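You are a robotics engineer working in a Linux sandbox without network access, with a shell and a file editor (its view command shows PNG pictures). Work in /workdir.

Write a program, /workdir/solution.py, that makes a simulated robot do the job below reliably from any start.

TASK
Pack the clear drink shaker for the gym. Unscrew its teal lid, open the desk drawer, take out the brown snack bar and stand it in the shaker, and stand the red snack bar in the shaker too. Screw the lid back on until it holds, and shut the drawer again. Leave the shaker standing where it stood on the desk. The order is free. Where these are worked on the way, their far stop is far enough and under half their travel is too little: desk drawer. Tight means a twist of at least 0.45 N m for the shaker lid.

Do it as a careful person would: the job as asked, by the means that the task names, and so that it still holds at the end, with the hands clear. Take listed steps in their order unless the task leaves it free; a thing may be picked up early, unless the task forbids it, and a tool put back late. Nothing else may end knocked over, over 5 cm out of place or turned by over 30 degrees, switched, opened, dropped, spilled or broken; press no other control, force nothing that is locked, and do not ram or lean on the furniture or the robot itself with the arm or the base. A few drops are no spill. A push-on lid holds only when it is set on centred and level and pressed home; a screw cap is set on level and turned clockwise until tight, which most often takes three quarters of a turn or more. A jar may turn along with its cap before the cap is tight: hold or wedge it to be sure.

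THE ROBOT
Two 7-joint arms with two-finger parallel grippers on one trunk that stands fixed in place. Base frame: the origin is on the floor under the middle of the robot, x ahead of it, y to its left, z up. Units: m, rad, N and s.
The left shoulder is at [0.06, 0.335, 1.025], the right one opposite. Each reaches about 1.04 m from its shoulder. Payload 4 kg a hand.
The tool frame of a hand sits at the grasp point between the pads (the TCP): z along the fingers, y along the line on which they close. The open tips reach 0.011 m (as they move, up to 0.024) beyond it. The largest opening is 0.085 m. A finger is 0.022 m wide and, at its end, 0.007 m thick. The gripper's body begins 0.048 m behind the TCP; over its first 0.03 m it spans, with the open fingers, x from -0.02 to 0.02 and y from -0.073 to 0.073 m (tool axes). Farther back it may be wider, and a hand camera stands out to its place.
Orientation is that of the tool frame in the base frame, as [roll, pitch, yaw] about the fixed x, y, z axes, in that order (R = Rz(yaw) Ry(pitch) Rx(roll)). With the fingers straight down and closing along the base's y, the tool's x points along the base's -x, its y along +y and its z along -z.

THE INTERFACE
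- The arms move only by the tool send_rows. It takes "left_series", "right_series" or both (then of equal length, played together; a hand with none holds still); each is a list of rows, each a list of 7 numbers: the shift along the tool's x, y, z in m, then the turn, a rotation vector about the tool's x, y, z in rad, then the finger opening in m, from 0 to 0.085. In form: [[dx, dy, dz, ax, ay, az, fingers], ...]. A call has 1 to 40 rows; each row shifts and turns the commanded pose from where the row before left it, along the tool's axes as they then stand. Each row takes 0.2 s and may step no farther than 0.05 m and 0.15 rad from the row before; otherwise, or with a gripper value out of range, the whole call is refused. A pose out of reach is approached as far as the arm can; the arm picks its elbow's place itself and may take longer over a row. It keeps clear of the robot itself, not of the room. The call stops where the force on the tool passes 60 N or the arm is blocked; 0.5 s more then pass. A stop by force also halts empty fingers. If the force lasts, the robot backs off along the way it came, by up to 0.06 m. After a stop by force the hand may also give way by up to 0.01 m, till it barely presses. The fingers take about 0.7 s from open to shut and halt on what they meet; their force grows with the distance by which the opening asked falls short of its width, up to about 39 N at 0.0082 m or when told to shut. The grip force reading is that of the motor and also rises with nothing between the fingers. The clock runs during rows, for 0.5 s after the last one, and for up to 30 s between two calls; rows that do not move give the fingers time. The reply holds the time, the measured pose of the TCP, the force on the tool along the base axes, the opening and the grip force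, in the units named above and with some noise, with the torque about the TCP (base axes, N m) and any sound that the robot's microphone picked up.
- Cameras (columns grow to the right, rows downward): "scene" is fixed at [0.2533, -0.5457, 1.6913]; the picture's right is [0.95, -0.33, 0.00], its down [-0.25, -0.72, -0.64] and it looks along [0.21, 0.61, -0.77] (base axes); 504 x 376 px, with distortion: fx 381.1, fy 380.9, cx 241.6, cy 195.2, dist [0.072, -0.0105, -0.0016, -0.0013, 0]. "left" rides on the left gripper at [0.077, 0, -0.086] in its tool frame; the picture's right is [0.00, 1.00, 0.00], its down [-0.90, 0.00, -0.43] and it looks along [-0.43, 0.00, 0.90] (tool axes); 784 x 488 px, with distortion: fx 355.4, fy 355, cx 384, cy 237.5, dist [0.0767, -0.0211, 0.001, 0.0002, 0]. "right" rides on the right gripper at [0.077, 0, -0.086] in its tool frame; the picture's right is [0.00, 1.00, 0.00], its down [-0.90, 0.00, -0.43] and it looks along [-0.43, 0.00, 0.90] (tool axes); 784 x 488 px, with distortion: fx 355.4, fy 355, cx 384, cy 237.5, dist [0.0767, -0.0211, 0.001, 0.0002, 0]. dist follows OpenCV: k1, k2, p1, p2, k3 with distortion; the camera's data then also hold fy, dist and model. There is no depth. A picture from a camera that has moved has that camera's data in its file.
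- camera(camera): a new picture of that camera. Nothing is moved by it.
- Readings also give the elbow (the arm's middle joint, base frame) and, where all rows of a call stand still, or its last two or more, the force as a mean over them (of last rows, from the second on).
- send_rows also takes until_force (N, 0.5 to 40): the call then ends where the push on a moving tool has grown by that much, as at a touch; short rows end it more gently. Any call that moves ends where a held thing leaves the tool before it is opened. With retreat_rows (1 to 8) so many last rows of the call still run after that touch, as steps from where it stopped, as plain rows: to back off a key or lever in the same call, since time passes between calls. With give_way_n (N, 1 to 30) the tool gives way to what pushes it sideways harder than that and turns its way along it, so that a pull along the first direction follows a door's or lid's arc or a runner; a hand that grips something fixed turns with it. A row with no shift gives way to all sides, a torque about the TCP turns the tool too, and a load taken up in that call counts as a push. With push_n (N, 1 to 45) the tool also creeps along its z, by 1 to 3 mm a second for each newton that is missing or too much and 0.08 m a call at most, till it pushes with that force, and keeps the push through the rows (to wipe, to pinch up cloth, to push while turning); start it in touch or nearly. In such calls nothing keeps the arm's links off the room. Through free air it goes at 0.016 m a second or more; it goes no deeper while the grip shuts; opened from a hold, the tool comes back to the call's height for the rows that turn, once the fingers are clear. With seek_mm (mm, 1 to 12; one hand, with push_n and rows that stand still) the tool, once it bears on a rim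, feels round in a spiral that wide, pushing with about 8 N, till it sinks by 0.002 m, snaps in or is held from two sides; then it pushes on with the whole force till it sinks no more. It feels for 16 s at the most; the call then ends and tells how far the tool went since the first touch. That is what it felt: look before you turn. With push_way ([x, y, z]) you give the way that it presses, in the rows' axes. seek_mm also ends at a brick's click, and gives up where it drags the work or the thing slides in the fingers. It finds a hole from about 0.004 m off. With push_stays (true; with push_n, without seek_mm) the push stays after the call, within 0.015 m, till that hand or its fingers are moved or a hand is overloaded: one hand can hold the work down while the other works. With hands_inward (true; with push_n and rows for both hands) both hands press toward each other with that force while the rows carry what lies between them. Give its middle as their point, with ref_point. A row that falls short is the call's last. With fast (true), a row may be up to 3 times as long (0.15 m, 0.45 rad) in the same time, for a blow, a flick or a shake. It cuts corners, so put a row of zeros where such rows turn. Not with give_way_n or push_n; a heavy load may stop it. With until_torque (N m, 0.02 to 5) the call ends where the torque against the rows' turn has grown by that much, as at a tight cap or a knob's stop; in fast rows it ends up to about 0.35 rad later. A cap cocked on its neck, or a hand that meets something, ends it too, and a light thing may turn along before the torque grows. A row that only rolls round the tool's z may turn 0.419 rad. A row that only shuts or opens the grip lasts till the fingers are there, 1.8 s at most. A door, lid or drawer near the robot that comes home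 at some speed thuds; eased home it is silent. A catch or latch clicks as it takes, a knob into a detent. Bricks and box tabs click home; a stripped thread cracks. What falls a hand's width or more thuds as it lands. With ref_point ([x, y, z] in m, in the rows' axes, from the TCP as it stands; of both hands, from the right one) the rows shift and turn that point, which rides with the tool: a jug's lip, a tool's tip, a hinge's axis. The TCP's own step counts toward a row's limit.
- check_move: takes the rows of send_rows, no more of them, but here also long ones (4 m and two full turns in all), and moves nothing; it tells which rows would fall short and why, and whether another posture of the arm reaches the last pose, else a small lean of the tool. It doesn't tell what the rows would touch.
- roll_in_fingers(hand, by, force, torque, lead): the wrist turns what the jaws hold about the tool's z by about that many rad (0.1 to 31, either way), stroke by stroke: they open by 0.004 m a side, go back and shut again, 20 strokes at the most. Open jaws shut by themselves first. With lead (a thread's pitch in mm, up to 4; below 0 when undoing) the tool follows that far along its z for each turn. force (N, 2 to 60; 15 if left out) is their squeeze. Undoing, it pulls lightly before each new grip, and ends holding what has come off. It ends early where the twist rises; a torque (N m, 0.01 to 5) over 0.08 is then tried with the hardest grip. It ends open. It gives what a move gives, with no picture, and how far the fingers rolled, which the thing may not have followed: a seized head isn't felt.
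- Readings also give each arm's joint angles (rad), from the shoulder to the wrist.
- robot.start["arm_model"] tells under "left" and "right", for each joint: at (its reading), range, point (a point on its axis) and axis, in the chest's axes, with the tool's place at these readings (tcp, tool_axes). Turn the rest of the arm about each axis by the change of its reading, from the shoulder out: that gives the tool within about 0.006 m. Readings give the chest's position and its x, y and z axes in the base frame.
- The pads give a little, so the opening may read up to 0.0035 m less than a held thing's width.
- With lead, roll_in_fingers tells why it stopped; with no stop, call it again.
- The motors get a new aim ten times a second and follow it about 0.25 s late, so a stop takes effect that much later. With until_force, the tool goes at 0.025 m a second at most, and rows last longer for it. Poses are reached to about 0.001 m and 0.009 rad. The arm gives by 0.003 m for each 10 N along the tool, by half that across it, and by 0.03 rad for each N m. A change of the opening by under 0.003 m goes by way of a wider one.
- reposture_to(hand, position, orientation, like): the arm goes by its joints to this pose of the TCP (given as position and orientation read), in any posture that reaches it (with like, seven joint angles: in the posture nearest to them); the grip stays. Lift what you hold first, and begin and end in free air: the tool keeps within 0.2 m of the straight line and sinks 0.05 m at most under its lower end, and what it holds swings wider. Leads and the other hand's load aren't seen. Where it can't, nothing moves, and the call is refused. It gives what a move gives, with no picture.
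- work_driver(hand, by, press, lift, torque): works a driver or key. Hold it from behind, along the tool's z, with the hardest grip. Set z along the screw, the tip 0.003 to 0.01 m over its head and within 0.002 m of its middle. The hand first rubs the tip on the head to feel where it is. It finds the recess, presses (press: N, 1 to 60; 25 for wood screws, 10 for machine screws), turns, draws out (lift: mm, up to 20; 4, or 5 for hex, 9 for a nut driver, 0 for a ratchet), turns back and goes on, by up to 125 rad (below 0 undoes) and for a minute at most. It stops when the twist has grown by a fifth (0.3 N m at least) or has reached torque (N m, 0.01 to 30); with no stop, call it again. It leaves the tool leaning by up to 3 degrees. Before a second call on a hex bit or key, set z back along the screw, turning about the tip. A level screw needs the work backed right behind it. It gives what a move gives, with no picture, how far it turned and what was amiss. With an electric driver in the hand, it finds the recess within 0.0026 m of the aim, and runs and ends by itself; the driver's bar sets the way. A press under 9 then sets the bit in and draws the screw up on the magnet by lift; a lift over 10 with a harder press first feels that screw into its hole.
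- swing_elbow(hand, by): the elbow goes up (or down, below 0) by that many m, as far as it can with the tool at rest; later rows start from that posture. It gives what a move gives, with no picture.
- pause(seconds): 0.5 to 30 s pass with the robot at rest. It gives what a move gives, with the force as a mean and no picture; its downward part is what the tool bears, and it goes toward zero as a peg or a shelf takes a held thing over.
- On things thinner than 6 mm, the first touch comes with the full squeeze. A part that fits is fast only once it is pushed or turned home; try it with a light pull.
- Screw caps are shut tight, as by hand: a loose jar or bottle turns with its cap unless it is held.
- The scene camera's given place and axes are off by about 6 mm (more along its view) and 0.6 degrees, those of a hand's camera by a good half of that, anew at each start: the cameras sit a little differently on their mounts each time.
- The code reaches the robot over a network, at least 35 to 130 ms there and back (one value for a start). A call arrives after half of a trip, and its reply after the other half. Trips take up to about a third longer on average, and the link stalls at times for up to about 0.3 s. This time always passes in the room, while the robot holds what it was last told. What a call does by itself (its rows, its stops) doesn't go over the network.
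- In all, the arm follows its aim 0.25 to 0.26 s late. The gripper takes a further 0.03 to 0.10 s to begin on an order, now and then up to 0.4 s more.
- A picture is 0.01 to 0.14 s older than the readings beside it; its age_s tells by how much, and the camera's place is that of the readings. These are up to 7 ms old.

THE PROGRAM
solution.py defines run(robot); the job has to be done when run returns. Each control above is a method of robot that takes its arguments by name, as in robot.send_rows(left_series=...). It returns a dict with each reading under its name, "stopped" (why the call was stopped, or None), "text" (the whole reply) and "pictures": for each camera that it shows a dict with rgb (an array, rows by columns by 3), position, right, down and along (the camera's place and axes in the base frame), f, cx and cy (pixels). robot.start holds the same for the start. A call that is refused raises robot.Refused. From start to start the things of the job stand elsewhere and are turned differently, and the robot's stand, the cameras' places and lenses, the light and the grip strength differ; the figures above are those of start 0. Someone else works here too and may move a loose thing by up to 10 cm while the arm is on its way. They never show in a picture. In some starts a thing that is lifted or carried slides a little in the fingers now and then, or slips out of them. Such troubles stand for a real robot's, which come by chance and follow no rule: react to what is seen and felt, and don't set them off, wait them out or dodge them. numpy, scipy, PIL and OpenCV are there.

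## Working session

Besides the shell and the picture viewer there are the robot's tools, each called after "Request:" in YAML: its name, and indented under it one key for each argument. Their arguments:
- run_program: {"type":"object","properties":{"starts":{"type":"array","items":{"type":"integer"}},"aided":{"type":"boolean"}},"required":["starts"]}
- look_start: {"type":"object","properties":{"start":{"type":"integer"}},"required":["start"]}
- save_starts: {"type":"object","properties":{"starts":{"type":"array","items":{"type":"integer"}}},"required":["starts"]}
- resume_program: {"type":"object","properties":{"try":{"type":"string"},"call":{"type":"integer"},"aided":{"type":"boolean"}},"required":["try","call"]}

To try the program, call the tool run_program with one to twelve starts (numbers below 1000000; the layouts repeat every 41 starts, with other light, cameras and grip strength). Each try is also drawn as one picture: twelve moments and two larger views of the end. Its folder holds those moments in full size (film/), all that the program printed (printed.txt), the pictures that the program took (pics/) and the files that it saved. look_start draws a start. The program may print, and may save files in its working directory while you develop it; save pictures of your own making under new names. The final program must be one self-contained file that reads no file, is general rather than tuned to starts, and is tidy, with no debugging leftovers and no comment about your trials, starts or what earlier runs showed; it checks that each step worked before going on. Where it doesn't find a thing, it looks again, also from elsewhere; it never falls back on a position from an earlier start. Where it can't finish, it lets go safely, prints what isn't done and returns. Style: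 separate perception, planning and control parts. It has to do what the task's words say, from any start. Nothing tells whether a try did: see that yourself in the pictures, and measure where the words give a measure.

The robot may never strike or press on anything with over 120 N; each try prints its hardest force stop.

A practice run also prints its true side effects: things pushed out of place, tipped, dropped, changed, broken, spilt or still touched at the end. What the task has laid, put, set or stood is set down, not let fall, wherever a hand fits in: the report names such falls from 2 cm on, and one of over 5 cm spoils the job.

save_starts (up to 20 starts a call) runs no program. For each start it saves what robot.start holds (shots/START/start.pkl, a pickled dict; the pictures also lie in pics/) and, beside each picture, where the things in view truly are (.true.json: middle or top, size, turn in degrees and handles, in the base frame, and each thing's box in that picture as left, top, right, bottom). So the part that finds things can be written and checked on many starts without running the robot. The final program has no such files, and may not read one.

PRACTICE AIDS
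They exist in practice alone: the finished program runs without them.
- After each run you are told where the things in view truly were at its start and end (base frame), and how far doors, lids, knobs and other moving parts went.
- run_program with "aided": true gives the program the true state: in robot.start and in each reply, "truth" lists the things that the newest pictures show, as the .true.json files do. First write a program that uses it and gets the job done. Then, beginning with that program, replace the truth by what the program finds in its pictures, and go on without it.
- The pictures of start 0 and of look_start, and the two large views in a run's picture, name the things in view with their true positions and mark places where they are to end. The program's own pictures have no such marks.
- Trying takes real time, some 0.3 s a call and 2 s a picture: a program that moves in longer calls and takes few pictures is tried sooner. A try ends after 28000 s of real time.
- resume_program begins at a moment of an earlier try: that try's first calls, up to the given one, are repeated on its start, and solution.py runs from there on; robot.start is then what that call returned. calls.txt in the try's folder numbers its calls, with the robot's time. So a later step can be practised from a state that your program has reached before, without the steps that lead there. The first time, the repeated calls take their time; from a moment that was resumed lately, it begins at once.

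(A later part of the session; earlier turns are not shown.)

```bash
cd /workdir; cat src/e_job.py
```

```text
# ================================================================ the job

BARS = ("red bar", "brown bar")
HANDLE_RANGE = 0.13
IN_THE_WAY = 0.25
STROKE = 2.6
FIRM_TWIST, FULL_TWIST = 0.65, 1.05
TIP = deg(58)
# The kinds of grip on a lying bar, the surest first: opening, skews, leans and the clearance asked.
BAR_GRIPS = ((0.058, (0,), (0,), 0.003), (0.08, (18, -18, 34, -34), (0,), 0.003), (0.058, (0,), (13, -13), -0.002))


def best_route(arms, routes, prices, opening=None, ignore=(), margin=0.004):
    """The arm, the route's number and the first posture of the cheapest route that can be followed, or None."""
    options = []
    for arm in arms:
        extra = arm.extra() if opening is None else finger_balls(opening)
        cost, first, _ = arm.planner.rank(routes, prices, arm.joints, extra, arm.other.balls(), ignore, margin)
        options.append((cost.min(), arm, int(cost.argmin()), first[cost.argmin()]))
    cost, *choice = min(options, key=lambda option: option[0])
    return choice if np.isfinite(cost) else None


def lifted(grip):
    """The poses by which a hand lifts the shaker off the desk, drawing it back a little to spare its reach."""
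    return shifted(grip, 0.015 * UP), shifted(backed(grip, 0.025), 0.04 * UP)


def best_meeting(holder, costs, postures, routes, prices, extra):
    """Of the holder's postures the best one at which the other arm can follow one of the routes that belong to it.

    Gives the posture's number, that route and the other arm's first posture.
    """
    worker = holder.other
    usable = np.flatnonzero(np.isfinite(costs))
    usable = usable[np.argsort(costs[usable])][:320 // len(prices)]
    if len(usable):
        routes = np.array([routes(k) for k in usable])
        alone = worker.planner.rank(routes.reshape(-1, *routes.shape[2:]), np.tile(prices, len(usable)),
                                    worker.joints, extra)[0]
        total = costs[usable] + alone.reshape(len(usable), -1).min(1)
        for k in np.argsort(total)[:np.isfinite(total).sum()]:
            other = holder.balls(postures[usable[k]], bare=True)
            cost, first, _ = worker.planner.rank(routes[k], prices, worker.joints, extra, other, margin=0.0)
            if np.isfinite(cost.min()):
                return usable[k], routes[k, cost.argmin()], first[cost.argmin()]
    raise Trouble("the hands find no place to meet")


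class Job:
    """The steps of the job, and what is known of the things between them."""

    def __init__(self, robot):
        self.room, readings = Room(), dict(robot.start)
        self.arms = [Arm(robot, hand, readings, self.room) for hand in HANDS]
        self.arms[0].other, self.arms[1].other = self.arms[::-1]
        for arm in self.arms:
            arm.eye.calibrate(robot.start["pictures"][arm.hand], arm.tool)
        self.shaker = None
        self.home = None
        self.taken = None
        self.lane = ()
        self.tipper = None
        self.capped = True
        self.wound = np.inf
        self.lid = None
        self.lid_fell = False
        self.bars = {}
        self.packed = []

    # ---------------------------------------------------------------- looking

    @staticmethod
    def view(arm):
        """What an arm's camera sees past the robot and its load."""
        view = arm.view()
        view.hide_balls(np.vstack([arm.other.balls(), placed(arm.tool, arm.load)]))
        return view

    def scene_view(self):
        view = View(self.arms[0].picture("scene"))
        view.hide_balls(np.vstack([arm.balls() for arm in self.arms]))
        return view

    def overview(self):
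        free = self.free_arms()
        self.park(*free)
        for arm in free:
            arm.spread()
        return [self.view(arm) for arm in free]

    def view_from(self, target, slopes, distances):
        """A view of a point from the free hand that gets there best, or None."""
        free = self.free_arms()
        turns = deg([0, 20, -20, 45, -45])
        routes = viewpoints(target, heading(self.room.desk[:3, 0]) + turns, deg(slopes), distances)
        prices = np.repeat(np.abs(turns), len(routes) // len(turns))
        choice = free and best_route(free, routes, prices, WIDE, margin=0.03)
        if not choice:
            return None
        arm, _, posture = choice
        if arm.other in free:
            self.park(arm.other)
        arm.travel(posture)
        arm.spread()
        return self.view(arm)

    def desk_views(self, near=None):
        """Lists of views of the desk's top, each taken when asked for: from afar first, then from nearer."""
        yield self.overview()
        spots = list(carry(self.room.desk, [(0.02, side, DESK_TOP) for side in (-0.05, 0.22, -0.32)]))
        for spot in spots if near is None else [near[:3, 3], *spots]:
            view = self.view_from(spot, (45, 60), (0.36, 0.46))
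            yield [view] if view else []
        self.park(*self.arms)
        yield [self.scene_view()]

    def drawer_views(self):
        """Lists of views into the drawer, each taken when asked for: from above, under the desk, behind the front."""
        sides, front = (-0.13, 0.13), DRAWER_FRONT + 0.07 - self.room.pulled
        for side, (depth, slopes) in [*itertools.product(sides, ((-0.26, (55, 65)), (-0.15, (28, 34)))),
                                      *itertools.product(sides, ((front, (95, 85)),))]:
            view = self.view_from(carry(self.room.desk, [depth, side, DRAWER_FLOOR]), slopes, (0.33, 0.4))
            yield [view] if view else []

    def note_shaker(self, frame):
        self.shaker, self.room.things["shaker"] = frame, placed(frame, shaker_balls())

    def note_lid(self, frame):
        self.lid, self.room.things["lid"] = frame, placed(frame, lid_balls())

    def note_bar(self, name, frame, views=()):
        self.bars[name], self.room.things[name] = frame, placed(frame, bar_balls())
        if views and frame[2, 3] < DRAWER_RIM:
            self.room.clutter = find_clutter(views, self.room, frame)

    def locate_shaker(self):
        for views in filter(None, self.desk_views(self.shaker)):
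            found = find_shaker(views, self.room.desk, self.capped, self.shaker)
            if found is not None:
                self.room.surveyed = True
                return self.note_shaker(found)
        raise Trouble("the shaker is not to be seen")

    def locate_lid(self):
        """Look for the lid on the desk and in the drawer; where it is in neither, see whether it sits on the shaker."""
        sights = [self.desk_views(self.lid), self.drawer_views() if self.room.pulled > 0.1 else ()]
        in_drawer = self.lid is not None and self.lid[2, 3] < DRAWER_RIM
        for views in filter(None, itertools.chain(*sights[::-1 if in_drawer else 1])):
            for view in views:
                view.hide_balls(self.room.things["shaker"] * [1, 1, 1, 1.3])
            for found in (find_lid_in_drawer(views, self.room), find_lid(views, self.room.desk)):
                if found is not None:
                    return self.note_lid(found)
        self.lid = None
        self.room.things.pop("lid", None)
        self.capped = find_shaker(self.overview(), self.room.desk, True, self.shaker) is not None
        raise Trouble("the lid is not to be seen")

    def locate_bar(self, name):
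        """Look for a bar where it is expected and then elsewhere; far from there a doubtful sight counts last."""
        last = self.bars.get(name)
        in_drawer = name == "brown bar" if last is None else last[2, 3] < DRAWER_RIM
        places = [(self.desk_views(None if in_drawer else last), DESK_TOP, None if in_drawer else last)]
        if self.room.pulled > 0.1:
            places.insert(0 if in_drawer else 1, (self.drawer_views(), DRAWER_FLOOR, None))
        seen = []
        for sights, surface, near in places:
            seen.append(([], surface))
            for views in sights:
                seen[-1][0].extend(views)
                found = None if near is None else find_bar(views, self.room, name, surface, near, lenient=True)
                found = find_bar(views, self.room, name, surface) if found is None else found
                if found is not None:
                    return self.note_bar(name, found, views)
        for views, surface in seen:
            found = find_bar(views, self.room, name, surface, lenient=True)
            if found is not None:
                return self.note_bar(name, found, views)
        self.room.decoys.clear()
        raise Trouble(f"the {name} is not to be seen")

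    def note_fall(self, thing, frame):
        """Expect a thing that has left a hand right below where it was."""
        in_drawer = carry(inverse(self.room.desk), frame[:3, 3])[0] < DESK_EDGE
        if thing == "shaker":
            self.note_shaker(pose([*frame[:2, 3], DESK_TOP]))
        elif thing == "lid":
            self.note_lid(pose([*frame[:2, 3], DESK_TOP]))
            self.capped, self.lid_fell = False, True
        else:
            self.note_bar(thing, pose([*frame[:2, 3], (DRAWER_FLOOR if in_drawer else DESK_TOP) + BAR_THICK / 2]))

    def survey(self):
        """Find the desk and the things that stand on it."""
        views = self.overview()
        self.room.desk = find_desk(views)
        for azimuth in deg([0, 70]):
            if self.room.desk is None:
                self.park(*self.arms, azimuth=azimuth)
                views += [self.scene_view(), *map(self.view, self.arms)]
                self.room.desk = find_desk(views)
        if self.room.desk is None:
            raise Trouble("the desk is not to be seen")
        self.locate_shaker()
        self.locate_bar("red bar")

    @staticmethod
    def watch_shaker(holder):
        """See how the shaker now sits in the hand that holds it; tells whether it was seen, and may be capped."""
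        seen, capped = shaker_in_fingers(holder.view(), holder.tool @ holder.held, held=True)
        if seen is not None:
            pads = carry(inverse(seen), holder.tool[:3, 3])[2] * UP
            offset = carry(inverse(holder.tool), carry(seen, pads))
            holder.hold("shaker", shifted(seen, -offset[1] * holder.tool[:3, 1]), shaker_balls())
        return seen is not None, capped

    def close_in(self, arm, thing, route, find, ignore=()):
        """Follow a route to its last pose but one, shifting it with the thing till two looks in a row agree.

        Gives the thing's frame and the shift; the shift is None where the thing calls for a new plan.
        """
        shift, seen = np.eye(4), thing
        for look in range(len(route) + 3):
            stop = route[min(look, len(route) - 2)]
            arm.glide(shift @ stop)
            before, seen = seen, find([self.view(arm)], seen)
            if seen is None:
                return None, None
            shift = seen @ inverse(thing)
            length, swing = gap(thing, seen)
            if length > 0.03 or swing > 0.25 or not arm.can_follow(
                    shift @ stop, shift @ route[-1], ignore=ignore, margin=-0.004):
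                return seen, None
            length, swing = gap(before, seen)
            if look >= max(1, len(route) - 2) and length < 0.005 and swing < 0.06:
                break
        arm.glide(shift @ route[-2])
        return seen, shift

    # ---------------------------------------------------------------- arms

    def free_arms(self):
        return [arm for arm in self.arms if arm.thing is None]

    @staticmethod
    def park(*arms, azimuth=deg(35)):
        """Bring arms out of each other's way, to where their cameras overlook the desk; a bar is held flat."""
        for arm in arms:
            if arm.thing in BARS:
                poses = [pose([0.55, 0.48 * arm.side, 1.15], aim(-arm.side * deg(15), tilt, roll))
                         for tilt, roll in itertools.product(deg([80, 55, 20]), deg([90, -90]))]
            else:
                poses = [pose([0.42, 0.48 * arm.side, 1.18], aim(-arm.side * azimuth, tilt, np.pi))
                         for tilt in deg([32, 38])]
            if not any(np.less(gap(arm.tool, place), (0.02, 0.05)).all() for place in poses):
                choice = best_route([arm], np.array(poses)[:, None], 0.1 * np.arange(len(poses)))
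                if choice is None:
                    raise Trouble(f"the {arm.hand} arm cannot be parked")
                arm.travel(choice[2])

    def stand_by(self, arm, working):
        """Leave the other arm its lane between a working posture and the shaker's place.

        A load waits low over the desk or the drawer, if it can.
        """
        if arm.thing is not None:
            spots = box((-0.04, 0.05), np.arange(-0.42, 0.45, 0.1), (DESK_TOP + 0.14,))
            if self.room.pulled > 0.2:
                spots = np.vstack([spots, box((-0.27,), (-0.21, 0.21), (DESK_TOP + 0.14,))])
            pitch, flips = (0.0, (0.0,)) if arm.thing == "lid" else (-0.2, (0.0, np.pi))
            frames = np.vstack([level_frames(arm.held, arm.chain.shoulder, spot, pitch, flips)
                                for spot in carry(self.room.desk, spots)])
            prices = [8 * over_desk(self.room.desk, frame[:3, 3]) for frame in frames]
            postures = [arm.other.joints, *self.lane, *np.linspace(working, self.lane[-1], 4, endpoint=False)]
            crowd = np.vstack([arm.other.balls(q) for q in postures]) + [0, 0, 0, 0.04]
            cost, first, _ = arm.planner.rank((frames @ inverse(arm.held))[:, None], prices, arm.joints, arm.extra(),
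                                              crowd, margin=0.02)
            LOG["stand"] = cost.min()
            if np.isfinite(cost.min()):
                return arm.travel(first[cost.argmin()])
        self.park(arm)

    @staticmethod
    def withdraw(arm, *legs, margin=0.002):
        """Leave by the first of some shifts that is clear; tells whether there was one."""
        for shift in legs:
            if arm.can_follow(shifted(arm.command, shift), margin=margin):
                arm.glide(shifted(arm.command, shift))
                return True
        return False

    def lift_clear(self, arm):
        """Raise what a hand holds till it is above the desk's top."""
        for _ in range(20):
            if placed(arm.tool, arm.load)[:, 2].min() > DESK_TOP + 0.05:
                break
            if not self.withdraw(arm, 0.04 * UP, -0.04 * arm.command[:3, 2], margin=0.014):
                arm.glide(arm.planner.step_up(arm.command, arm.joints, arm.extra()), step=0.008)

    def clear_way(self, name, thing, shifts, alongs):
        """Where no grip reaches a thing, draw it by one of some shifts, or else take the shaker out of the way."""
        hindered = self.hinders(thing)
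        for margin, shift in itertools.product((0.004,) if hindered else (-0.001, -0.008), shifts):
            if np.linalg.norm(shift) > 0.01:
                routes, prices = drag_routes(self.room.desk, thing, shift, alongs)
                choice = best_route(self.arms, routes, prices, 0.0, (name,), margin)
< truncated lines 310-723 >
...haker, SHAKER_RIM * UP), force))
                arm.wrench(push_n=5, seek_mm=5, push_way=way)
                miss = 0.5 * miss + 0.003 * unit(contact + 1e-9)
            if all(self.watch_shaker(holder)) and height() < 0.009:
                return
            arm.glide(shifted(arm.command, 0.02 * axis), step=0.008)
        raise Trouble("the lid does not find the neck")

    def screw_tight(self, arm, route):
        """Turn the lid clockwise, stroke by stroke, till it meets its stop or the pads slip under a firm twist."""
        _, start, middle, end = route
        firm, tight = 0, False
        for _ in range(6):
            self.grip_lid(arm, start)
            stiff = firm or arm.feel(middle, end @ spin(z=-0.3), step=0.02, angle=0.14, push_n=5, until_torque=0.35)
            self.wound += gap(start, arm.tool)[1]
            for _ in range(min(24, int(gap(arm.tool, end)[1] / 0.025)) if stiff else 0):
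                arm.feel(arm.command @ spin(z=0.025), angle=0.013)
                twist = -arm.read("wrist_torque") @ arm.tool[:3, 2]
                firm += twist > FIRM_TWIST
                tight = twist > FULL_TWIST or firm >= 20
                LOG["twist"] = LOG.get("twist", []) + [round(twist, 2)]
                if tight:
                    break
            arm.fingers(WIDE)
            if tight:
                return arm.glide(backed(arm.command, 0.06))
            arm.glide(middle, start, angle=0.14)
        arm.glide(backed(arm.command, 0.06))
        raise Trouble("the lid does not get tight")

    def put_lid_on(self):
        """Seat the lid on the neck; gives the arm that then holds the shaker."""
        worker = self.take_lid()
        holder = self.take_shaker([worker.other])

        def routes(shaker):
            grips = [shaker @ pose([0, 0, LID_TOP - LID_HEIGHT + 0.003]) @ spin(z=angle) @ inverse(worker.held)
                     for angle in deg(np.arange(0, 360, 45))]
            return [[shifted(grip, 0.04 * shaker[:3, 2]), grip, backed(grip, 0.06)] for grip in grips]

        self.present(holder, (0.0,), routes, np.zeros(8), finger_balls(WIDE))
        self.seat_lid(worker)
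        worker.release()
        self.capped, self.wound = True, 0.0
        worker.glide(backed(worker.command, 0.06))
        self.park(worker)
        return holder

    def cap(self):
        holder = self.take_shaker(self.arms) if self.capped else self.put_lid_on()
        worker = holder.other
        worker.spread()
        route, sits = self.present(holder, (0.0,), self.twisting_routes, np.zeros(6), finger_balls(WIDE))
        if sits:
            worker.glide(route[0])
            self.screw_tight(worker, route)
        if sits and self.wound < np.pi / 2:
            self.unscrew(worker, route)
        if not sits or self.wound < np.pi / 2:
            self.capped, self.lid_fell = False, True
            self.lift_lid(worker, holder.tool @ holder.held @ pose([0, 0, LID_TOP - LID_HEIGHT + 0.007]))
            raise Trouble("the lid sat askew on the neck")
        self.return_shaker(holder)

    # ---------------------------------------------------------------- bars

    def bar_plan(self, name, surface, blocked, blind):
        """The best grip on a bar: arm, opening, the bar's frame, route and posture; or None.

        After grips that were blocked it asks for more room. It prefers one unlike these and unlike the blind ones, on
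        the way to which the bar was not seen in its place.
        """
        options = []
        for opening, skews, leans, margin in BAR_GRIPS:
            frames, grips, prices = zip(*bar_grips(self.room, self.bars[name], surface, opening, skews, leans,
                                                   blocked + blind))
            routes = [[backed(grip, 0.08 if surface == DESK_TOP else 0.13), backed(grip, 0.06), grip] for grip in grips]
            choice = best_route(self.arms, routes, prices, opening, (name,), margin + 0.003 * min(2, len(blocked)))
            if choice:
                arm, k, posture = choice
                options.append((prices[k], (arm, opening, frames[k], routes[k][1:], posture)))
                if prices[k] < 2.5:
                    break
        return min(options, key=lambda option: option[0], default=(0, None))[1]

    def take_bar(self, name):
        """Lift a bar by a grip across its width."""
        self.locate_bar(name)
        blocked, blind = [], []
        for _ in range(8):
            surface = DRAWER_FLOOR if self.bars[name][2, 3] < DRAWER_RIM else DESK_TOP
            self.park(*self.arms)
            plan = self.bar_plan(name, surface, blocked, blind)
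            if plan is None:
                shifts = drag_shifts(self.room, name, self.bars[name])[:12]
                self.clear_way(name, self.bars[name], shifts, (-0.038, 0.0, 0.038))
                self.locate_bar(name)
                continue
            arm, opening, bar, route, posture = plan
            arm.fingers(opening)
            arm.travel(posture)
            seen, shift = self.close_in(arm, bar, route, ignore=(name,),
                                        find=lambda views, near: find_bar(views, self.room, name, surface, near, True))
            if seen is not None:
                self.note_bar(name, seen)
            if seen is None or gap(seen, bar)[0] > 0.06:
                blind.append(route[-1])
            elif shift is not None and self.grip_bar(arm, name, shift @ route[-1], blocked):
                return arm
            arm.spread(opening)
            arm.glide(backed(arm.command, 0.06))
            if seen is None or shift is not None:
                self.locate_bar(name)
        raise Trouble(f"the {name} could not be gripped")

    def grip_bar(self, arm, name, grip, blocked):
        """Close on a bar and lift it. A hand that is again stopped just short takes the bar to lie on something."""
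        rise = 0.0
        if arm.feel(grip, until_force=6):
            blocked.append(grip)
            arm.glide(backed(arm.command, 0.003))
            rise = arm.tool[2, 3] - grip[2, 3]
            if len(blocked) < 2 or rise > 0.016:
                return False
        if BAR_THICK - 0.004 < arm.fingers(0) < BAR_WIDTH + 0.003:
            self.lift_bar(arm, name, shifted(self.bars[name], rise * UP))
        elif arm.width < 0.001:
            self.room.decoys.append(self.bars[name])
        return arm.thing == name

    def lift_bar(self, arm, name, bar):
        """Note how the closing fingers have centred and turned the bar, and lift it clear."""
        across = arm.tool[:3, 1] * np.sign(arm.tool[:3, 1] @ bar[:3, 1])
        pads = carry(arm.tool, [0, 0, 0.014])
        along = unit(np.cross(across, UP))
        middle = pads + ((bar[:3, 3] - pads) @ bar[:3, 0]) * along
        frame = pose([*middle[:2], bar[2, 3]], np.column_stack([along, across, np.cross(along, across)]))
        if arm.width < (BAR_THICK + BAR_WIDTH) / 2:
            frame = shifted(frame @ spin(x=np.pi / 2), (BAR_WIDTH - BAR_THICK) / 2 * UP)
        arm.hold(name, frame, bar_balls())
        arm.glide(shifted(backed(arm.command, 0.02), 0.006 * UP), step=0.008)
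        self.lift_clear(arm)

    def meet(self, giver, held, grips, opening):
        """Bring the other hand's open fingers round what a hand holds, to one of some grips in that thing's frame."""
        taker = giver.other
        ways = list(itertools.product(meeting_places(self.room.desk, self.shaker), -taker.side * deg([20, 45, 70, 95]),
                                      deg([45, 70, 89]), deg(np.arange(0, 360, 45))))
        things = [pose(place, aim(*angles) @ grips[0][:3, :3].T) for (place, _), *angles in ways]
        prices = [price + 1.5 * abs(aim(*angles)[2, 0]) for (_, price), *angles in ways]
        costs, postures, _ = giver.planner.rank([[give, backed(give, 0.06)] for give in things @ inverse(held)],
                                                prices, giver.joints, giver.extra(), taker.balls())
        number, route, posture = best_meeting(
            giver, costs, postures, lambda k: [[backed(grip, 0.075), grip] for grip in things[k] @ grips],
            np.zeros(len(grips)), finger_balls(opening))
        giver.travel(postures[number])
        taker.spread(opening)
        taker.travel(posture)
        before, grip = giver.tool @ held @ inverse(things[number]) @ route
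        taker.glide(before)
        taker.feel(grip, until_force=6)

    def hand_over(self, giver):
        """The other hand takes the bar end-on by the thin fin at its free end."""
        taker, name = giver.other, giver.thing
        held = giver.held if giver.width > 0.012 else giver.held @ spin(z=np.pi)
        self.meet(giver, held, [fin_grip(0.032) @ spin(z=flip) for flip in (0, np.pi)], 0.08)
        try:
            self.feel_for_fin(taker)
        except Slipped:
            if taker.opening > 0 or taker.width < 0.0015:
                raise
        taker.hold(name, taker.tool @ inverse(fin_grip(BAR_FIN if taker.width < 0.006 else 0.032)), bar_balls())
        giver.release(0.06)
        giver.glide(backed(giver.command, 0.06), step=0.01)
        if taker.width >= 0.006:
            raise Trouble(f"the {taker.hand} hand has caught the {name} by its body")
        return taker

    @staticmethod
    def feel_for_fin(arm):
        """Close on the end of the bar that the other hand holds, ever farther out, till only its fin is between."""
        thick = False
        for _ in range(12):
            width = arm.fingers(0)
            if thick and 0.0015 < width < 0.006:
                return
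            thick = thick or width >= 0.006
            arm.fingers(0.035 if width > 0.0015 else 0.08)
            arm.feel(backed(arm.command, 0.005 if width >= 0.006 else -0.008), until_force=6)
        arm.glide(backed(arm.command, 0.075))
        raise Trouble(f"the {arm.hand} hand did not get hold of the {arm.other.thing}")

    def pack(self, name):
        """Stand a bar in the shaker."""
        if name in self.packed:
            return
        self.uncap()
        worker = self.hand_over(self.take_bar(name))
        if worker is self.tipper or not self.shaker_plan([worker.other]):
            self.park(worker.other)
            worker = self.hand_over(worker)
        self.park(worker.other)
        holder = self.take_shaker([worker.other])
        height = 0.011 if self.packed else -0.006
        route, _ = self.present(holder, (TIP,), lambda shaker: [slide_in(shaker, height, flip) for flip in (1, -1)],
                                np.zeros(2), finger_balls(0))
        worker.glide(route[0])
        seen = bar_in_fingers(worker.view(), worker.tool, worker.tool @ worker.held)
        if seen is not None:
            route = route @ worker.held @ inverse(seen) @ worker.tool
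            worker.hold(name, seen, bar_balls())
            worker.glide(route[0])
        if not worker.feel(route[1], until_force=6):
            worker.feel(route[2], until_force=12)
        if np.linalg.norm(worker.tool[:3, 3] - route[-1][:3, 3]) > 0.02:
            worker.glide(route[0], step=0.01)
            raise Trouble(f"the {name} does not go into the shaker")
        worker.release(0.011)
        worker.glide(backed(worker.command, 0.08), step=0.008)
        if worker.fingers(0) > 0.0015:
            worker.hold(name, worker.tool @ inverse(fin_grip(BAR_FIN)), bar_balls())
            raise Trouble(f"the {name} has stayed in the fingers")
        self.packed.append(name)
        self.tipper = holder
        self.return_shaker(holder)

    # ---------------------------------------------------------------- the whole

    def put_down(self, arm):
        """Lay the lid or a bar on a free place of the desk."""
        name = arm.thing
        pitches, flips = ((0.0,), (0.0,)) if name == "lid" else ((0.0, 0.45, -0.45), (0.0, np.pi))
        frames, prices = [], []
        spots = zip(*self.free_spots((-0.098, -0.02) if name == "lid" else (-0.05, 0.0)))
        for (spot, price), pitch in itertools.product(spots, pitches):
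            height = 0.0 if name == "lid" else max(BAR_THICK, BAR_LENGTH * abs(np.sin(pitch))) / 2
            frames += level_frames(arm.held, arm.chain.shoulder, spot + height * UP, pitch, flips)
            prices += [price + 4 * abs(pitch)] * (len(frames) - len(prices))
        routes = [[shifted(down, 0.05 * UP), down, backed(down, 0.05)] for down in np.array(frames) @ inverse(arm.held)]
        choice = best_route([arm], routes, prices, arm.width, margin=0.002)
        if choice is None:
            raise Trouble(f"there is no place to lay the {name}")
        _, number, posture = choice
        arm.travel(posture)
        arm.feel(shifted(routes[number][1], -0.01 * UP), step=0.004, until_force=3)
        place = (arm.tool @ arm.held)[:2, 3]
        arm.release(min(WIDE, arm.width + 0.02))
        if name == "lid":
            self.note_lid(pose([*place, DESK_TOP]))
        else:
            self.note_bar(name, frames[number])
        arm.glide(backed(arm.command, 0.05), step=0.01)

    def let_go(self):
        """Put down whatever is held, and park the arms."""
        for arm in self.arms:
            if arm.thing is None and arm.opening == 0:
                empty = arm.width < 0.0015
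                arm.fingers(min(WIDE, arm.width + 0.02))
                if not empty:
                    self.withdraw(arm, -0.05 * arm.command[:3, 2])
        for arm in self.arms:
            if arm.thing == "shaker":
                self.return_shaker(arm)
        for arm in self.arms:
            if arm.thing is not None:
                self.park(arm.other)
                self.put_down(arm)
        self.park(*self.arms)

    def succeeds(self, step, *arguments):
        try:
            step(*arguments)
        except (Trouble, ValueError, IndexError, cv2.error) as trouble:
            print(f"Trouble: {trouble}.")
            if isinstance(trouble, Slipped):
                self.note_fall(trouble.thing, trouble.frame)
            return False
        return True

    def attempt(self, step, *arguments):
        for _ in range(5):
            if self.succeeds(step, *arguments):
                return True
            if not self.succeeds(self.let_go):
                self.succeeds(self.let_go)
        return False

    def run(self):
        steps = [("open the drawer", self.open_drawer), ("unscrew the lid", self.uncap),
                 ("pack the red bar", self.pack, "red bar"), ("pack the brown bar", self.pack, "brown bar"),
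                 ("screw the lid on", self.cap), ("shut the drawer", self.shut_drawer),
                 ("leave the shaker in its place", self.check_shaker), ("clear the hands", self.let_go)]
        self.attempt(self.survey)
        undone = [words for words, *step in steps if self.shaker is None or not self.attempt(*step)]
        print("Not done: " + ", ".join(undone) + "." if undone else "All done.")


def run(robot):
    Job(robot).run()
```

```bash
cd /workdir; sed -n 300,730p src/e_job.py
```

```text
            if not self.withdraw(arm, 0.04 * UP, -0.04 * arm.command[:3, 2], margin=0.014):
                arm.glide(arm.planner.step_up(arm.command, arm.joints, arm.extra()), step=0.008)

    def clear_way(self, name, thing, shifts, alongs):
        """Where no grip reaches a thing, draw it by one of some shifts, or else take the shaker out of the way."""
        hindered = self.hinders(thing)
        for margin, shift in itertools.product((0.004,) if hindered else (-0.001, -0.008), shifts):
            if np.linalg.norm(shift) > 0.01:
                routes, prices = drag_routes(self.room.desk, thing, shift, alongs)
                choice = best_route(self.arms, routes, prices, 0.0, (name,), margin)
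                if choice:
                    arm, number, posture = choice
                    return self.drag(arm, routes[number], posture)
        if not hindered:
            raise Trouble(f"no hand reaches the {name}")
        self.set_shaker_aside(thing)

    def drag(self, arm, route, posture):
        """Draw a thing along under the shut fingertips."""
        before, above, end, after, _ = route
        arm.fingers(0)
        arm.travel(posture)
        arm.glide(before)
        if not arm.feel(above, until_force=4):
            arm.feel(shifted(above, -0.012 * UP), step=0.003, until_force=3)
            arm.feel(shifted(end, (arm.command[2, 3] - above[2, 3] + 0.004) * UP), step=0.004, push_n=4,
                     push_way=(end[:3, :3].T @ -UP).tolist())
            arm.feel(after, until_force=6)
        arm.glide(backed(arm.command, 0.05))
        self.withdraw(arm, -0.05 * arm.command[:3, 2])

    # ---------------------------------------------------------------- drawer

    def slide_drawer(self, goal, by_handle, to_stop=False):
        """One haul of the drawer; to_stop goes on gently till it meets its stop, and eases off the robot's plate."""
        desk, inward = self.room.desk, self.room.desk[:3, 0]
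        routes, prices = (handle_routes if by_handle else panel_routes)(desk, self.room.pulled, goal)
        opening = 0.034 if by_handle else 0.066
        self.park(*self.arms)
        pulled, self.room.pulled = self.room.pulled, 0.0
        choice = best_route(self.arms, routes, prices, opening, margin=-0.006)
        self.room.pulled = pulled
        if choice is None:
            raise Trouble("no hand reaches the drawer")
        arm, number, posture = choice
        before, grip = routes[number][:2]
        arm.fingers(opening)
        arm.travel(posture)
        arm.glide(before)
        if by_handle and arm.feel(shifted(grip, 0.035 * inward), until_force=5):
            self.note_drawer_front(arm)
            arm.glide(shifted(arm.tool, -0.006 * inward))
        elif not by_handle:
            arm.feel(grip, until_force=8)
        low, high = (0.008, 0.018) if by_handle else (0.02, 0.032)
        if not low < arm.fingers(0) < high:
            arm.fingers(opening)
            arm.glide(before)
            raise Trouble("the fingers missed the drawer")
        if not by_handle:
            self.room.pulled = DRAWER_FRONT + DRAWER_WALL / 2 - carry(inverse(desk), carry(arm.tool, [0, 0, 0.012]))[0]
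        start, way, length = arm.tool, np.sign(pulled - goal) * inward, abs(self.room.pulled - goal)
        arm.feel(shifted(arm.command, max(0.0, length - 0.03 * to_stop) * way), step=0.012)
        stopped = to_stop and arm.feel(shifted(arm.command, 0.055 * way), step=0.0014, until_force=12)
        self.room.pulled -= (arm.tool[:3, 3] - start[:3, 3]) @ inward
        kept, arm.command = arm.width > low, arm.tool
        if stopped and 0 < goal < DRAWER_TRAVEL:
            arm.glide(shifted(arm.command, 0.003 * inward))
            self.room.pulled -= 0.003
        elif stopped and abs(self.room.pulled - goal) < 0.012:
            self.room.pulled = goal
        arm.fingers(opening)
        if by_handle:
            arm.glide(backed(arm.command, 0.025))
            self.withdraw(arm, -0.03 * arm.command[:3, 2])
        else:
            arm.glide(shifted(arm.command, 0.06 * UP))
        if not kept or abs(self.room.pulled - goal) > 0.03:
            raise Trouble("the drawer did not follow the hand")

    def note_drawer_front(self, arm):
        """The fingertips touch the drawer's front: this tells where the desk is, or how far out the drawer."""
        front = carry(inverse(self.room.desk) @ arm.tool, tip_corners(arm.width))[:, 0].max()
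        error = front - (DRAWER_FRONT - self.room.pulled)
        if self.room.pulled == 0 and abs(error) < 0.025:
            self.room.desk = self.room.desk @ pose([error, 0, 0])
        elif abs(error) < 0.03:
            self.room.pulled -= error

    def open_drawer(self):
        if self.room.pulled < HANDLE_RANGE - 0.025:
            self.slide_drawer(HANDLE_RANGE, by_handle=True)
        self.slide_drawer(drawer_reach(self.room.desk), by_handle=False, to_stop=True)

    def shut_drawer(self):
        if self.room.pulled > HANDLE_RANGE + 0.025:
            self.slide_drawer(HANDLE_RANGE, by_handle=False)
        if self.room.pulled > 0.004:
            self.slide_drawer(0.0, by_handle=True, to_stop=True)
        if self.room.pulled > 0.008:
            raise Trouble("the drawer stands ajar")

    # ---------------------------------------------------------------- shaker

    def shaker_plan(self, arms, blind=()):
        """The arm, the route and the end postures for a grip on the shaker from which it can be tipped, or None.

        It keeps away from the blind headings, from which the shaker was not seen.
        """
        options = []
        for arm in arms:
            line = self.shaker[:3, 3] - arm.chain.shoulder
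            routes, prices = [], []
            for slant, azimuth in itertools.product(deg(np.arange(-60, 61, 12)), deg([15, 60])):
                grip = shaker_grip(self.shaker, heading(line) + slant)
                work = pose([0.62, 0.05, 0.9], aim(-arm.side * azimuth, deg(87)))
                routes.append([shifted(backed(grip, 0.16), 0.06 * UP), shifted(backed(grip, 0.075), 0.012 * UP), grip,
                               *lifted(grip), work, work @ spin(z=arm.side * TIP)])
                prices.append(0.3 * abs(slant) + 15 * max(0.0, np.linalg.norm(line) - 0.92)
                              + sum(abs(heading(line) + slant - other) < deg(10) for other in blind))
            cost, first, last = arm.planner.rank(routes, prices, arm.joints, finger_balls(WIDE), ignore=("shaker",))
            options.append((cost.min(), arm, routes[cost.argmin()][:3], first[cost.argmin()], last[cost.argmin()]))
        cost, *choice = min(options, key=lambda option: option[0])
        return choice if np.isfinite(cost) else None

    def take_shaker(self, arms):
        """Grip the shaker from the side with one of the arms and lift it."""
        blind = []
        for _ in range(5):
            plan = self.shaker_plan(arms, blind)
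            if plan is None:
                raise Trouble("no hand reaches the shaker")
            arm, route, posture, working = plan
            gripping = arm.planner.follow(np.array([route]), posture[None], arm.extra(), margin=-1.0)[1][0]
            self.lane = posture, gripping
            self.stand_by(arm.other, working)
            arm.spread()
            arm.travel(posture)
            seen, shift = self.close_in(arm, self.shaker, route, ignore=("shaker",),
                                        find=lambda views, near: find_shaker(views, self.room.desk, self.capped, near))
            if seen is not None:
                self.note_shaker(seen)
            if shift is not None and self.grip_shaker(arm, shift @ route[-1]):
                return arm
            self.withdraw(arm, 0.02 * UP - 0.05 * arm.command[:3, 2])
            if seen is None:
                blind.append(heading(route[-1][:3, 2]))
                self.locate_shaker()
        raise Trouble("the shaker could not be gripped")

    def grip_shaker(self, arm, grip):
        """Slide the fingers round the shaker, close them and lift; where that fails, back out."""
        start = arm.command
        arm.feel(grip, step=0.005, until_force=4)
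        seen, _ = shaker_in_fingers(arm.view(), self.shaker, held=False)
        if seen is not None:
            self.note_shaker(pose([*seen[:2, 3], DESK_TOP]))
        offset = carry(inverse(arm.tool), carry(self.shaker, SHAKER_WAIST * UP))
        if seen is not None and 0.003 < abs(offset[2]) < 0.02:
            arm.feel(backed(arm.command, -offset[2]), step=0.005, until_force=4)
            offset = carry(inverse(arm.tool), carry(self.shaker, SHAKER_WAIST * UP))
        if abs(offset[2]) > 0.007 or not 0.074 < arm.fingers(0) < 0.083:
            arm.fingers(WIDE)
            arm.glide(start, step=0.008)
            return False
        self.shaker, self.taken = shifted(self.shaker, -offset[1] * arm.tool[:3, 1]), heading(arm.tool[:3, 2])
        self.home = self.shaker if self.home is None else self.home
        arm.hold("shaker", self.shaker, shaker_balls())
        arm.glide(*lifted(arm.command), step=0.008)
        return True

    def present(self, holder, tips, routes, prices, extra):
        """Carry the shaker to where the other hand can work on it, and bring that hand there.

        Gives that hand's route, and whether the lid may be on the neck. A shaker that has slid far is gripped anew.
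        """
        def sits_at(frame):
            seen, lid_seen = self.watch_shaker(holder)
            return seen and np.less(gap(holder.tool @ holder.held, frame), (0.022, 0.13)).all(), lid_seen

        poses = work_poses(holder.side, tips)
        for _ in range(3):
            legs = np.array([[holder.tool, work @ spin(z=-holder.side * tip), work]
                             for work, tip in zip(poses, itertools.cycle(tips))])
            costs, ends = holder.planner.follow(legs, np.tile(holder.joints, (len(legs), 1)), holder.extra(),
                                                holder.other.balls() + [0, 0, 0, 0.015])
            costs += [3 * over_desk(self.room.desk, work[:3, 3]) for work in poses]
            shakers = np.array(poses) @ holder.held
            number, route, posture = best_meeting(holder, costs, ends, lambda k: routes(shakers[k]), prices, extra)
            holder.glide(*legs[number, 1:], angle=0.07)
            steady, capped = sits_at(shakers[number])
            if steady:
                holder.other.travel(posture)
                steady, capped = sits_at(shakers[number])
            if steady:
                return holder.tool @ holder.held @ inverse(shakers[number]) @ route, capped
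            self.return_shaker(holder)
            self.take_shaker([holder])
        raise Trouble("the shaker keeps shifting in the fingers")

    def return_shaker(self, arm, aside=()):
        """Set the shaker down on one of some places aside or where it stood; failing that, where it was taken from."""
        self.stand_by(arm.other, arm.joints)
        arm.glide(pose(arm.command[:3, 3], aim(heading(arm.command[:3, 2]), deg(87))), angle=0.07)
        spare = 0.0 if self.watch_shaker(arm)[0] else 0.05
        ahead, slants = heading(inverse(arm.held)[:3, 2]), deg([0, 12, -12, 24, -24, 40, -40])
        downs = [place @ spin(z=self.taken + slant - ahead) @ inverse(arm.held)
                 for place in (*aside, self.home, self.shaker) for slant in slants]
        down = next((down for down in downs[:5] if arm.can_follow(*lifted(down)[::-1], margin=0.0, berth=0.02)), None)
        if down is None:
            self.park(arm.other)
            down = next((down for down in downs if arm.can_follow(*lifted(down)[::-1], margin=0.0)),
                        downs[-len(slants)])
        low, high = (shifted(place, spare * UP) for place in lifted(down))
        arm.glide(high, angle=0.07)
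        arm.feel(low, until_force=5)
        for _ in range(3):
            touched = arm.feel(shifted(down, -0.025 * UP), step=0.004, until_force=4)
            frame = arm.tool @ arm.held
            if touched and frame[2, 3] < DESK_TOP + 0.004:
                break
            self.watch_shaker(arm)
        if not touched:
            raise Trouble("the shaker found no ground")
        arm.release()
        self.note_shaker(pose([*frame[:2, 3], DESK_TOP]))
        arm.glide(backed(arm.command, 0.06), step=0.008)
        self.withdraw(arm, 0.05 * UP - 0.08 * arm.command[:3, 2], 0.05 * UP)

    def hinders(self, thing):
        """Whether the shaker stands near a thing on the desk."""
        return thing[2, 3] > DRAWER_RIM and gap(thing, self.shaker)[0] < IN_THE_WAY

    def set_shaker_aside(self, thing):
        """Stand the shaker out of the way to a thing for the time being."""
        spots, prices = self.free_spots((-0.06, 0.0))
        prices += 2 * np.linalg.norm(spots - self.shaker[:3, 3], axis=1)
        places = [pose(spot) for spot in spots[np.argsort(prices)] if gap(pose(spot), thing)[0] > IN_THE_WAY]
        self.return_shaker(self.take_shaker(self.arms), places[:10])

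    def check_shaker(self):
        """See that the shaker stands where it stood, and set it there anew where it seems not to."""
        self.locate_shaker()
        if self.home is not None and gap(self.shaker, self.home)[0] > 0.03:
            nearer = [min(self.arms, key=lambda arm: np.linalg.norm(self.home[:3, 3] - arm.chain.shoulder))]
            self.return_shaker(self.take_shaker(nearer if self.shaker_plan(nearer) else self.arms))
            if gap(self.shaker, self.home)[0] > 0.03:
                raise Trouble("the shaker stands off its place")

    # ---------------------------------------------------------------- lid

    @staticmethod
    def twisting_routes(shaker):
        """Ways to come down on the lid and turn it a stroke clockwise."""
        lid = shaker @ pose([0, 0, LID_TOP - LID_HEIGHT])
        grips = [lid_grip(lid, azimuth) for azimuth in deg(np.arange(0, 360, 60))]
        return [[backed(grip, 0.06), grip, grip @ spin(z=STROKE / 2), grip @ spin(z=STROKE)] for grip in grips]

    def grip_lid(self, arm, grip):
        arm.feel(grip, until_force=6)
        if not 0.071 < arm.fingers(0) < 0.08:
            arm.fingers(WIDE)
            arm.glide(backed(arm.command, 0.05))
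            raise Trouble("the fingers missed the lid")

    def unscrew(self, arm, route):
        """Turn the lid anticlockwise, stroke by stroke, till it lifts; it is left on the neck, the hand above it."""
        above, end, middle, start = route
        arm.glide(above, backed(middle, 0.06), backed(start, 0.06), angle=0.14)
        for stroke in range(5):
            self.grip_lid(arm, start)
            rise = 0.0016 * (stroke + 1) if stroke < 2 else 0.003
            arm.glide(backed(middle, rise - 0.0008), backed(end, rise), angle=0.14)
            free = stroke > 0 and not arm.feel(backed(arm.command, 0.012), step=0.003, until_force=6)
            if free:
                arm.feel(backed(arm.command, -0.016), step=0.003, until_force=3)
            arm.fingers(WIDE)
            if free:
                return arm.glide(backed(arm.command, 0.06))
            start = backed(route[3], rise)
            arm.glide(backed(middle, rise), start, angle=0.14)
        raise Trouble("the lid does not come off")

    def free_spots(self, depths=(-0.098, -0.02)):
        """Free places on the desk, and their prices."""
        spots = carry(self.room.desk, [(x, y, DESK_TOP) for x in depths for y in np.arange(-0.42, 0.34, 0.06)])
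        crowd = [self.shaker[:3, 3]] + [balls[:, :3].mean(0) for balls in self.room.things.values()
                                        if balls[0, 2] > DESK_TOP]
        lanes = np.array([point + share * unit((arm.chain.shoulder - point) * [1, 1, 0])
                          for point in crowd for arm in self.arms for share in (0.06, 0.12, 0.18)])
        near, lane = (np.linalg.norm((spots[:, None] - points)[..., :2], axis=2).min(1) for points in (crowd, lanes))
        prices = 12 * np.clip(0.22 - near, 0, None) + 12 * np.clip(0.14 - lane, 0, None)
        return spots[near > 0.125], prices[near > 0.125]

    def lift_lid(self, arm, lid):
        """Lift the loose lid off the neck, with the fingers as slanted as the reach to the desk will need."""
        spots, prices = self.free_spots()
        outward = heading(carry(inverse(lid), arm.chain.shoulder)) + np.pi
        options = []
        for tilt, roll in itertools.product(deg([0, 30, 48, 62]), (0, np.pi)):
            downs = [lid_grip(pose(spot), heading(spot - arm.chain.shoulder), tilt, roll) for spot in spots]
            laying = arm.planner.rank([[shifted(down, 0.05 * UP), down] for down in downs], prices, arm.joints,
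                                      finger_balls(WIDE), margin=0.002)[0].min()
            grips = [lid_grip(lid, outward + slant, tilt, roll) for slant in deg([0, 35, -35, 70, -70])]
            routes = [[backed(grip, 0.06), grip, shifted(grip, 0.04 * lid[:3, 2])] for grip in grips]
            cost, first, _ = arm.planner.rank(routes, np.zeros(len(routes)), arm.joints, finger_balls(WIDE),
                                              arm.other.balls(bare=True), margin=0.002)
            options.append((laying + cost.min() + 0.5 * tilt, routes[cost.argmin()], first[cost.argmin()]))
        cost, (before, grip, raised), posture = min(options, key=lambda option: option[0])
        if not np.isfinite(cost):
            raise Trouble("there is no place for the lid")
        arm.travel(posture)
        arm.glide(before)
        self.grip_lid(arm, grip)
        arm.hold("lid", lid, lid_balls())
        if arm.feel(raised, step=0.004, until_force=8):
            arm.release()
            arm.glide(backed(arm.command, 0.06))
            raise Trouble("the lid is still caught on the neck")
        self.capped = self.lid_fell = False

    def uncap(self):
        if self.lid_fell and not self.capped:
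            self.locate_lid()
        if not self.capped:
            return
        holder = self.take_shaker(self.arms)
        worker = holder.other
        worker.spread()
        route, _ = self.present(holder, (0.0,), self.twisting_routes, np.zeros(6), finger_balls(WIDE))
        self.unscrew(worker, route)
        self.lift_lid(worker, holder.tool @ holder.held @ pose([0, 0, LID_TOP - LID_HEIGHT + 0.003]))
        self.let_go()

    def take_lid(self):
        """Lift the lid off the desk with an arm whose partner reaches the shaker; a fallen lid is laid there first."""
        if self.lid is None or self.lid_fell:
            self.locate_lid()
        for _ in range(8):
            in_drawer = self.lid[2, 3] < DRAWER_RIM
            suited = [arm for arm in self.arms if self.shaker_plan([arm.other])]
            arms = self.arms if self.lid_fell or in_drawer else suited
            ways = list(itertools.product(deg(np.arange(-90, 136, 15)), deg([0, 30, 48, 62]), (0, np.pi)))
            grips = [lid_grip(self.lid, *way) for way in ways]
            routes = [[backed(grip, 0.12 if in_drawer else 0.07), grip, shifted(grip, 0.04 * UP)] for grip in grips]
            choice = arms and best_route(arms, routes, [tilt for _, tilt, _ in ways], WIDE, ("lid",), 0.002)
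            if not choice:
                self.clear_way("lid", shifted(self.lid, LID_HEIGHT / 2 * UP), [lid_shift(self.room, self.lid)], (0.0,))
                self.locate_lid()
                continue
            arm, number, posture = choice
            upturned = self.pick_lid(arm, routes[number][:2], posture, in_drawer)
            if arm.thing is None:
                continue
            if upturned:
                self.turn_over(arm, max(deg(30), ways[number][1]))
            elif arm in suited and not in_drawer:
                return arm
            self.let_go()
        raise Trouble("the lid could not be gripped")

    def pick_lid(self, arm, route, posture, in_drawer):
        """Close in on the lid and lift it, unless it proves to lie elsewhere; tells whether it felt upturned."""
        def find(views, near):
            return find_lid_in_drawer(views, self.room) if in_drawer else find_lid(views, self.room.desk, near)

        self.park(arm.other)
        arm.spread()
        arm.travel(posture)
        seen, shift = self.close_in(arm, self.lid, route, find, ignore=("lid",))
        if seen is None:
            self.locate_lid()
            return False
        self.note_lid(seen)
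        if shift is None:
            return False
        upturned = self.lid_fell and not in_drawer and self.lid_is_hollow(arm)
        self.grip_lid(arm, shift @ route[-1])
        seen = shifted(seen, -carry(inverse(arm.tool), seen[:3, 3])[1] * arm.tool[:3, 1])
        arm.hold("lid", seen @ pose(LID_HEIGHT * UP) @ spin(x=np.pi) if upturned else seen, lid_balls())
        arm.glide(shifted(arm.command, 0.04 * UP), step=0.008)
        self.lid, self.lid_fell = None, in_drawer
        if in_drawer:
            self.lift_clear(arm)
        return upturned

    def lid_is_hollow(self, arm):
        """Feel with the shut fingertips whether the lid lies with its open side up."""
        start, over = arm.command, fingertip_at(self.lid[:3, 3] + 0.035 * UP, arm.command[:3, :3])
        arm.fingers(0)
        arm.glide(over)
        touched = arm.feel(shifted(over, -0.025 * UP), step=0.003, until_force=3)
        arm.glide(over, start)
        arm.spread()
        return not touched

    def turn_over(self, giver, tilt):
        """The other hand takes the upturned lid from its closed side, and lays it down the right way up."""
        taker, across = giver.other, heading(inverse(giver.held)[:3, 1])
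        self.meet(giver, giver.held, [lid_grip(pose(), across + half, tilt) for half in (0, np.pi)], WIDE)
        self.grip_lid(taker, taker.command)
        taker.hold("lid", giver.tool @ giver.held, lid_balls())
        giver.release()
        giver.glide(backed(giver.command, 0.06), step=0.01)

    def seat_lid(self, arm):
        """Lower the lid on to the neck; where it bears on the rim, feel for the neck, and then look whether it sits."""
        holder, miss = arm.other, np.zeros(3)

        def height():
            return (inverse(holder.tool @ holder.held) @ arm.tool @ arm.held)[2, 3] - (LID_TOP - LID_HEIGHT)

        for failures in range(4):
            shaker = holder.tool @ holder.held
            lid, axis = inverse(shaker) @ arm.command @ arm.held, shaker[:3, 2]
            neck = shifted(shaker, miss + (LID_TOP - LID_HEIGHT) * axis)
            seated = neck @ spin(z=heading(lid[:3, 0])) @ inverse(arm.held)
            arm.glide(shifted(seated, 0.028 * axis))
            free = arm.wrench()
            arm.feel(shifted(seated, -0.008 * axis), step=0.002, until_force=3)
            if failures or height() > 0.009:
                way = (arm.tool[:3, :3].T @ -axis).tolist()
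                force, torque = arm.wrench(push_n=3, push_way=way) - free
                contact = np.cross(axis, torque + np.cross(arm.tool[:3, 3] - carry(shaker, SHAKER_RIM * UP), force))
                arm.wrench(push_n=5, seek_mm=5, push_way=way)
                miss = 0.5 * miss + 0.003 * unit(contact + 1e-9)
            if all(self.watch_shaker(holder)) and height() < 0.009:
                return
            arm.glide(shifted(arm.command, 0.02 * axis), step=0.008)
        raise Trouble("the lid does not find the neck")
```

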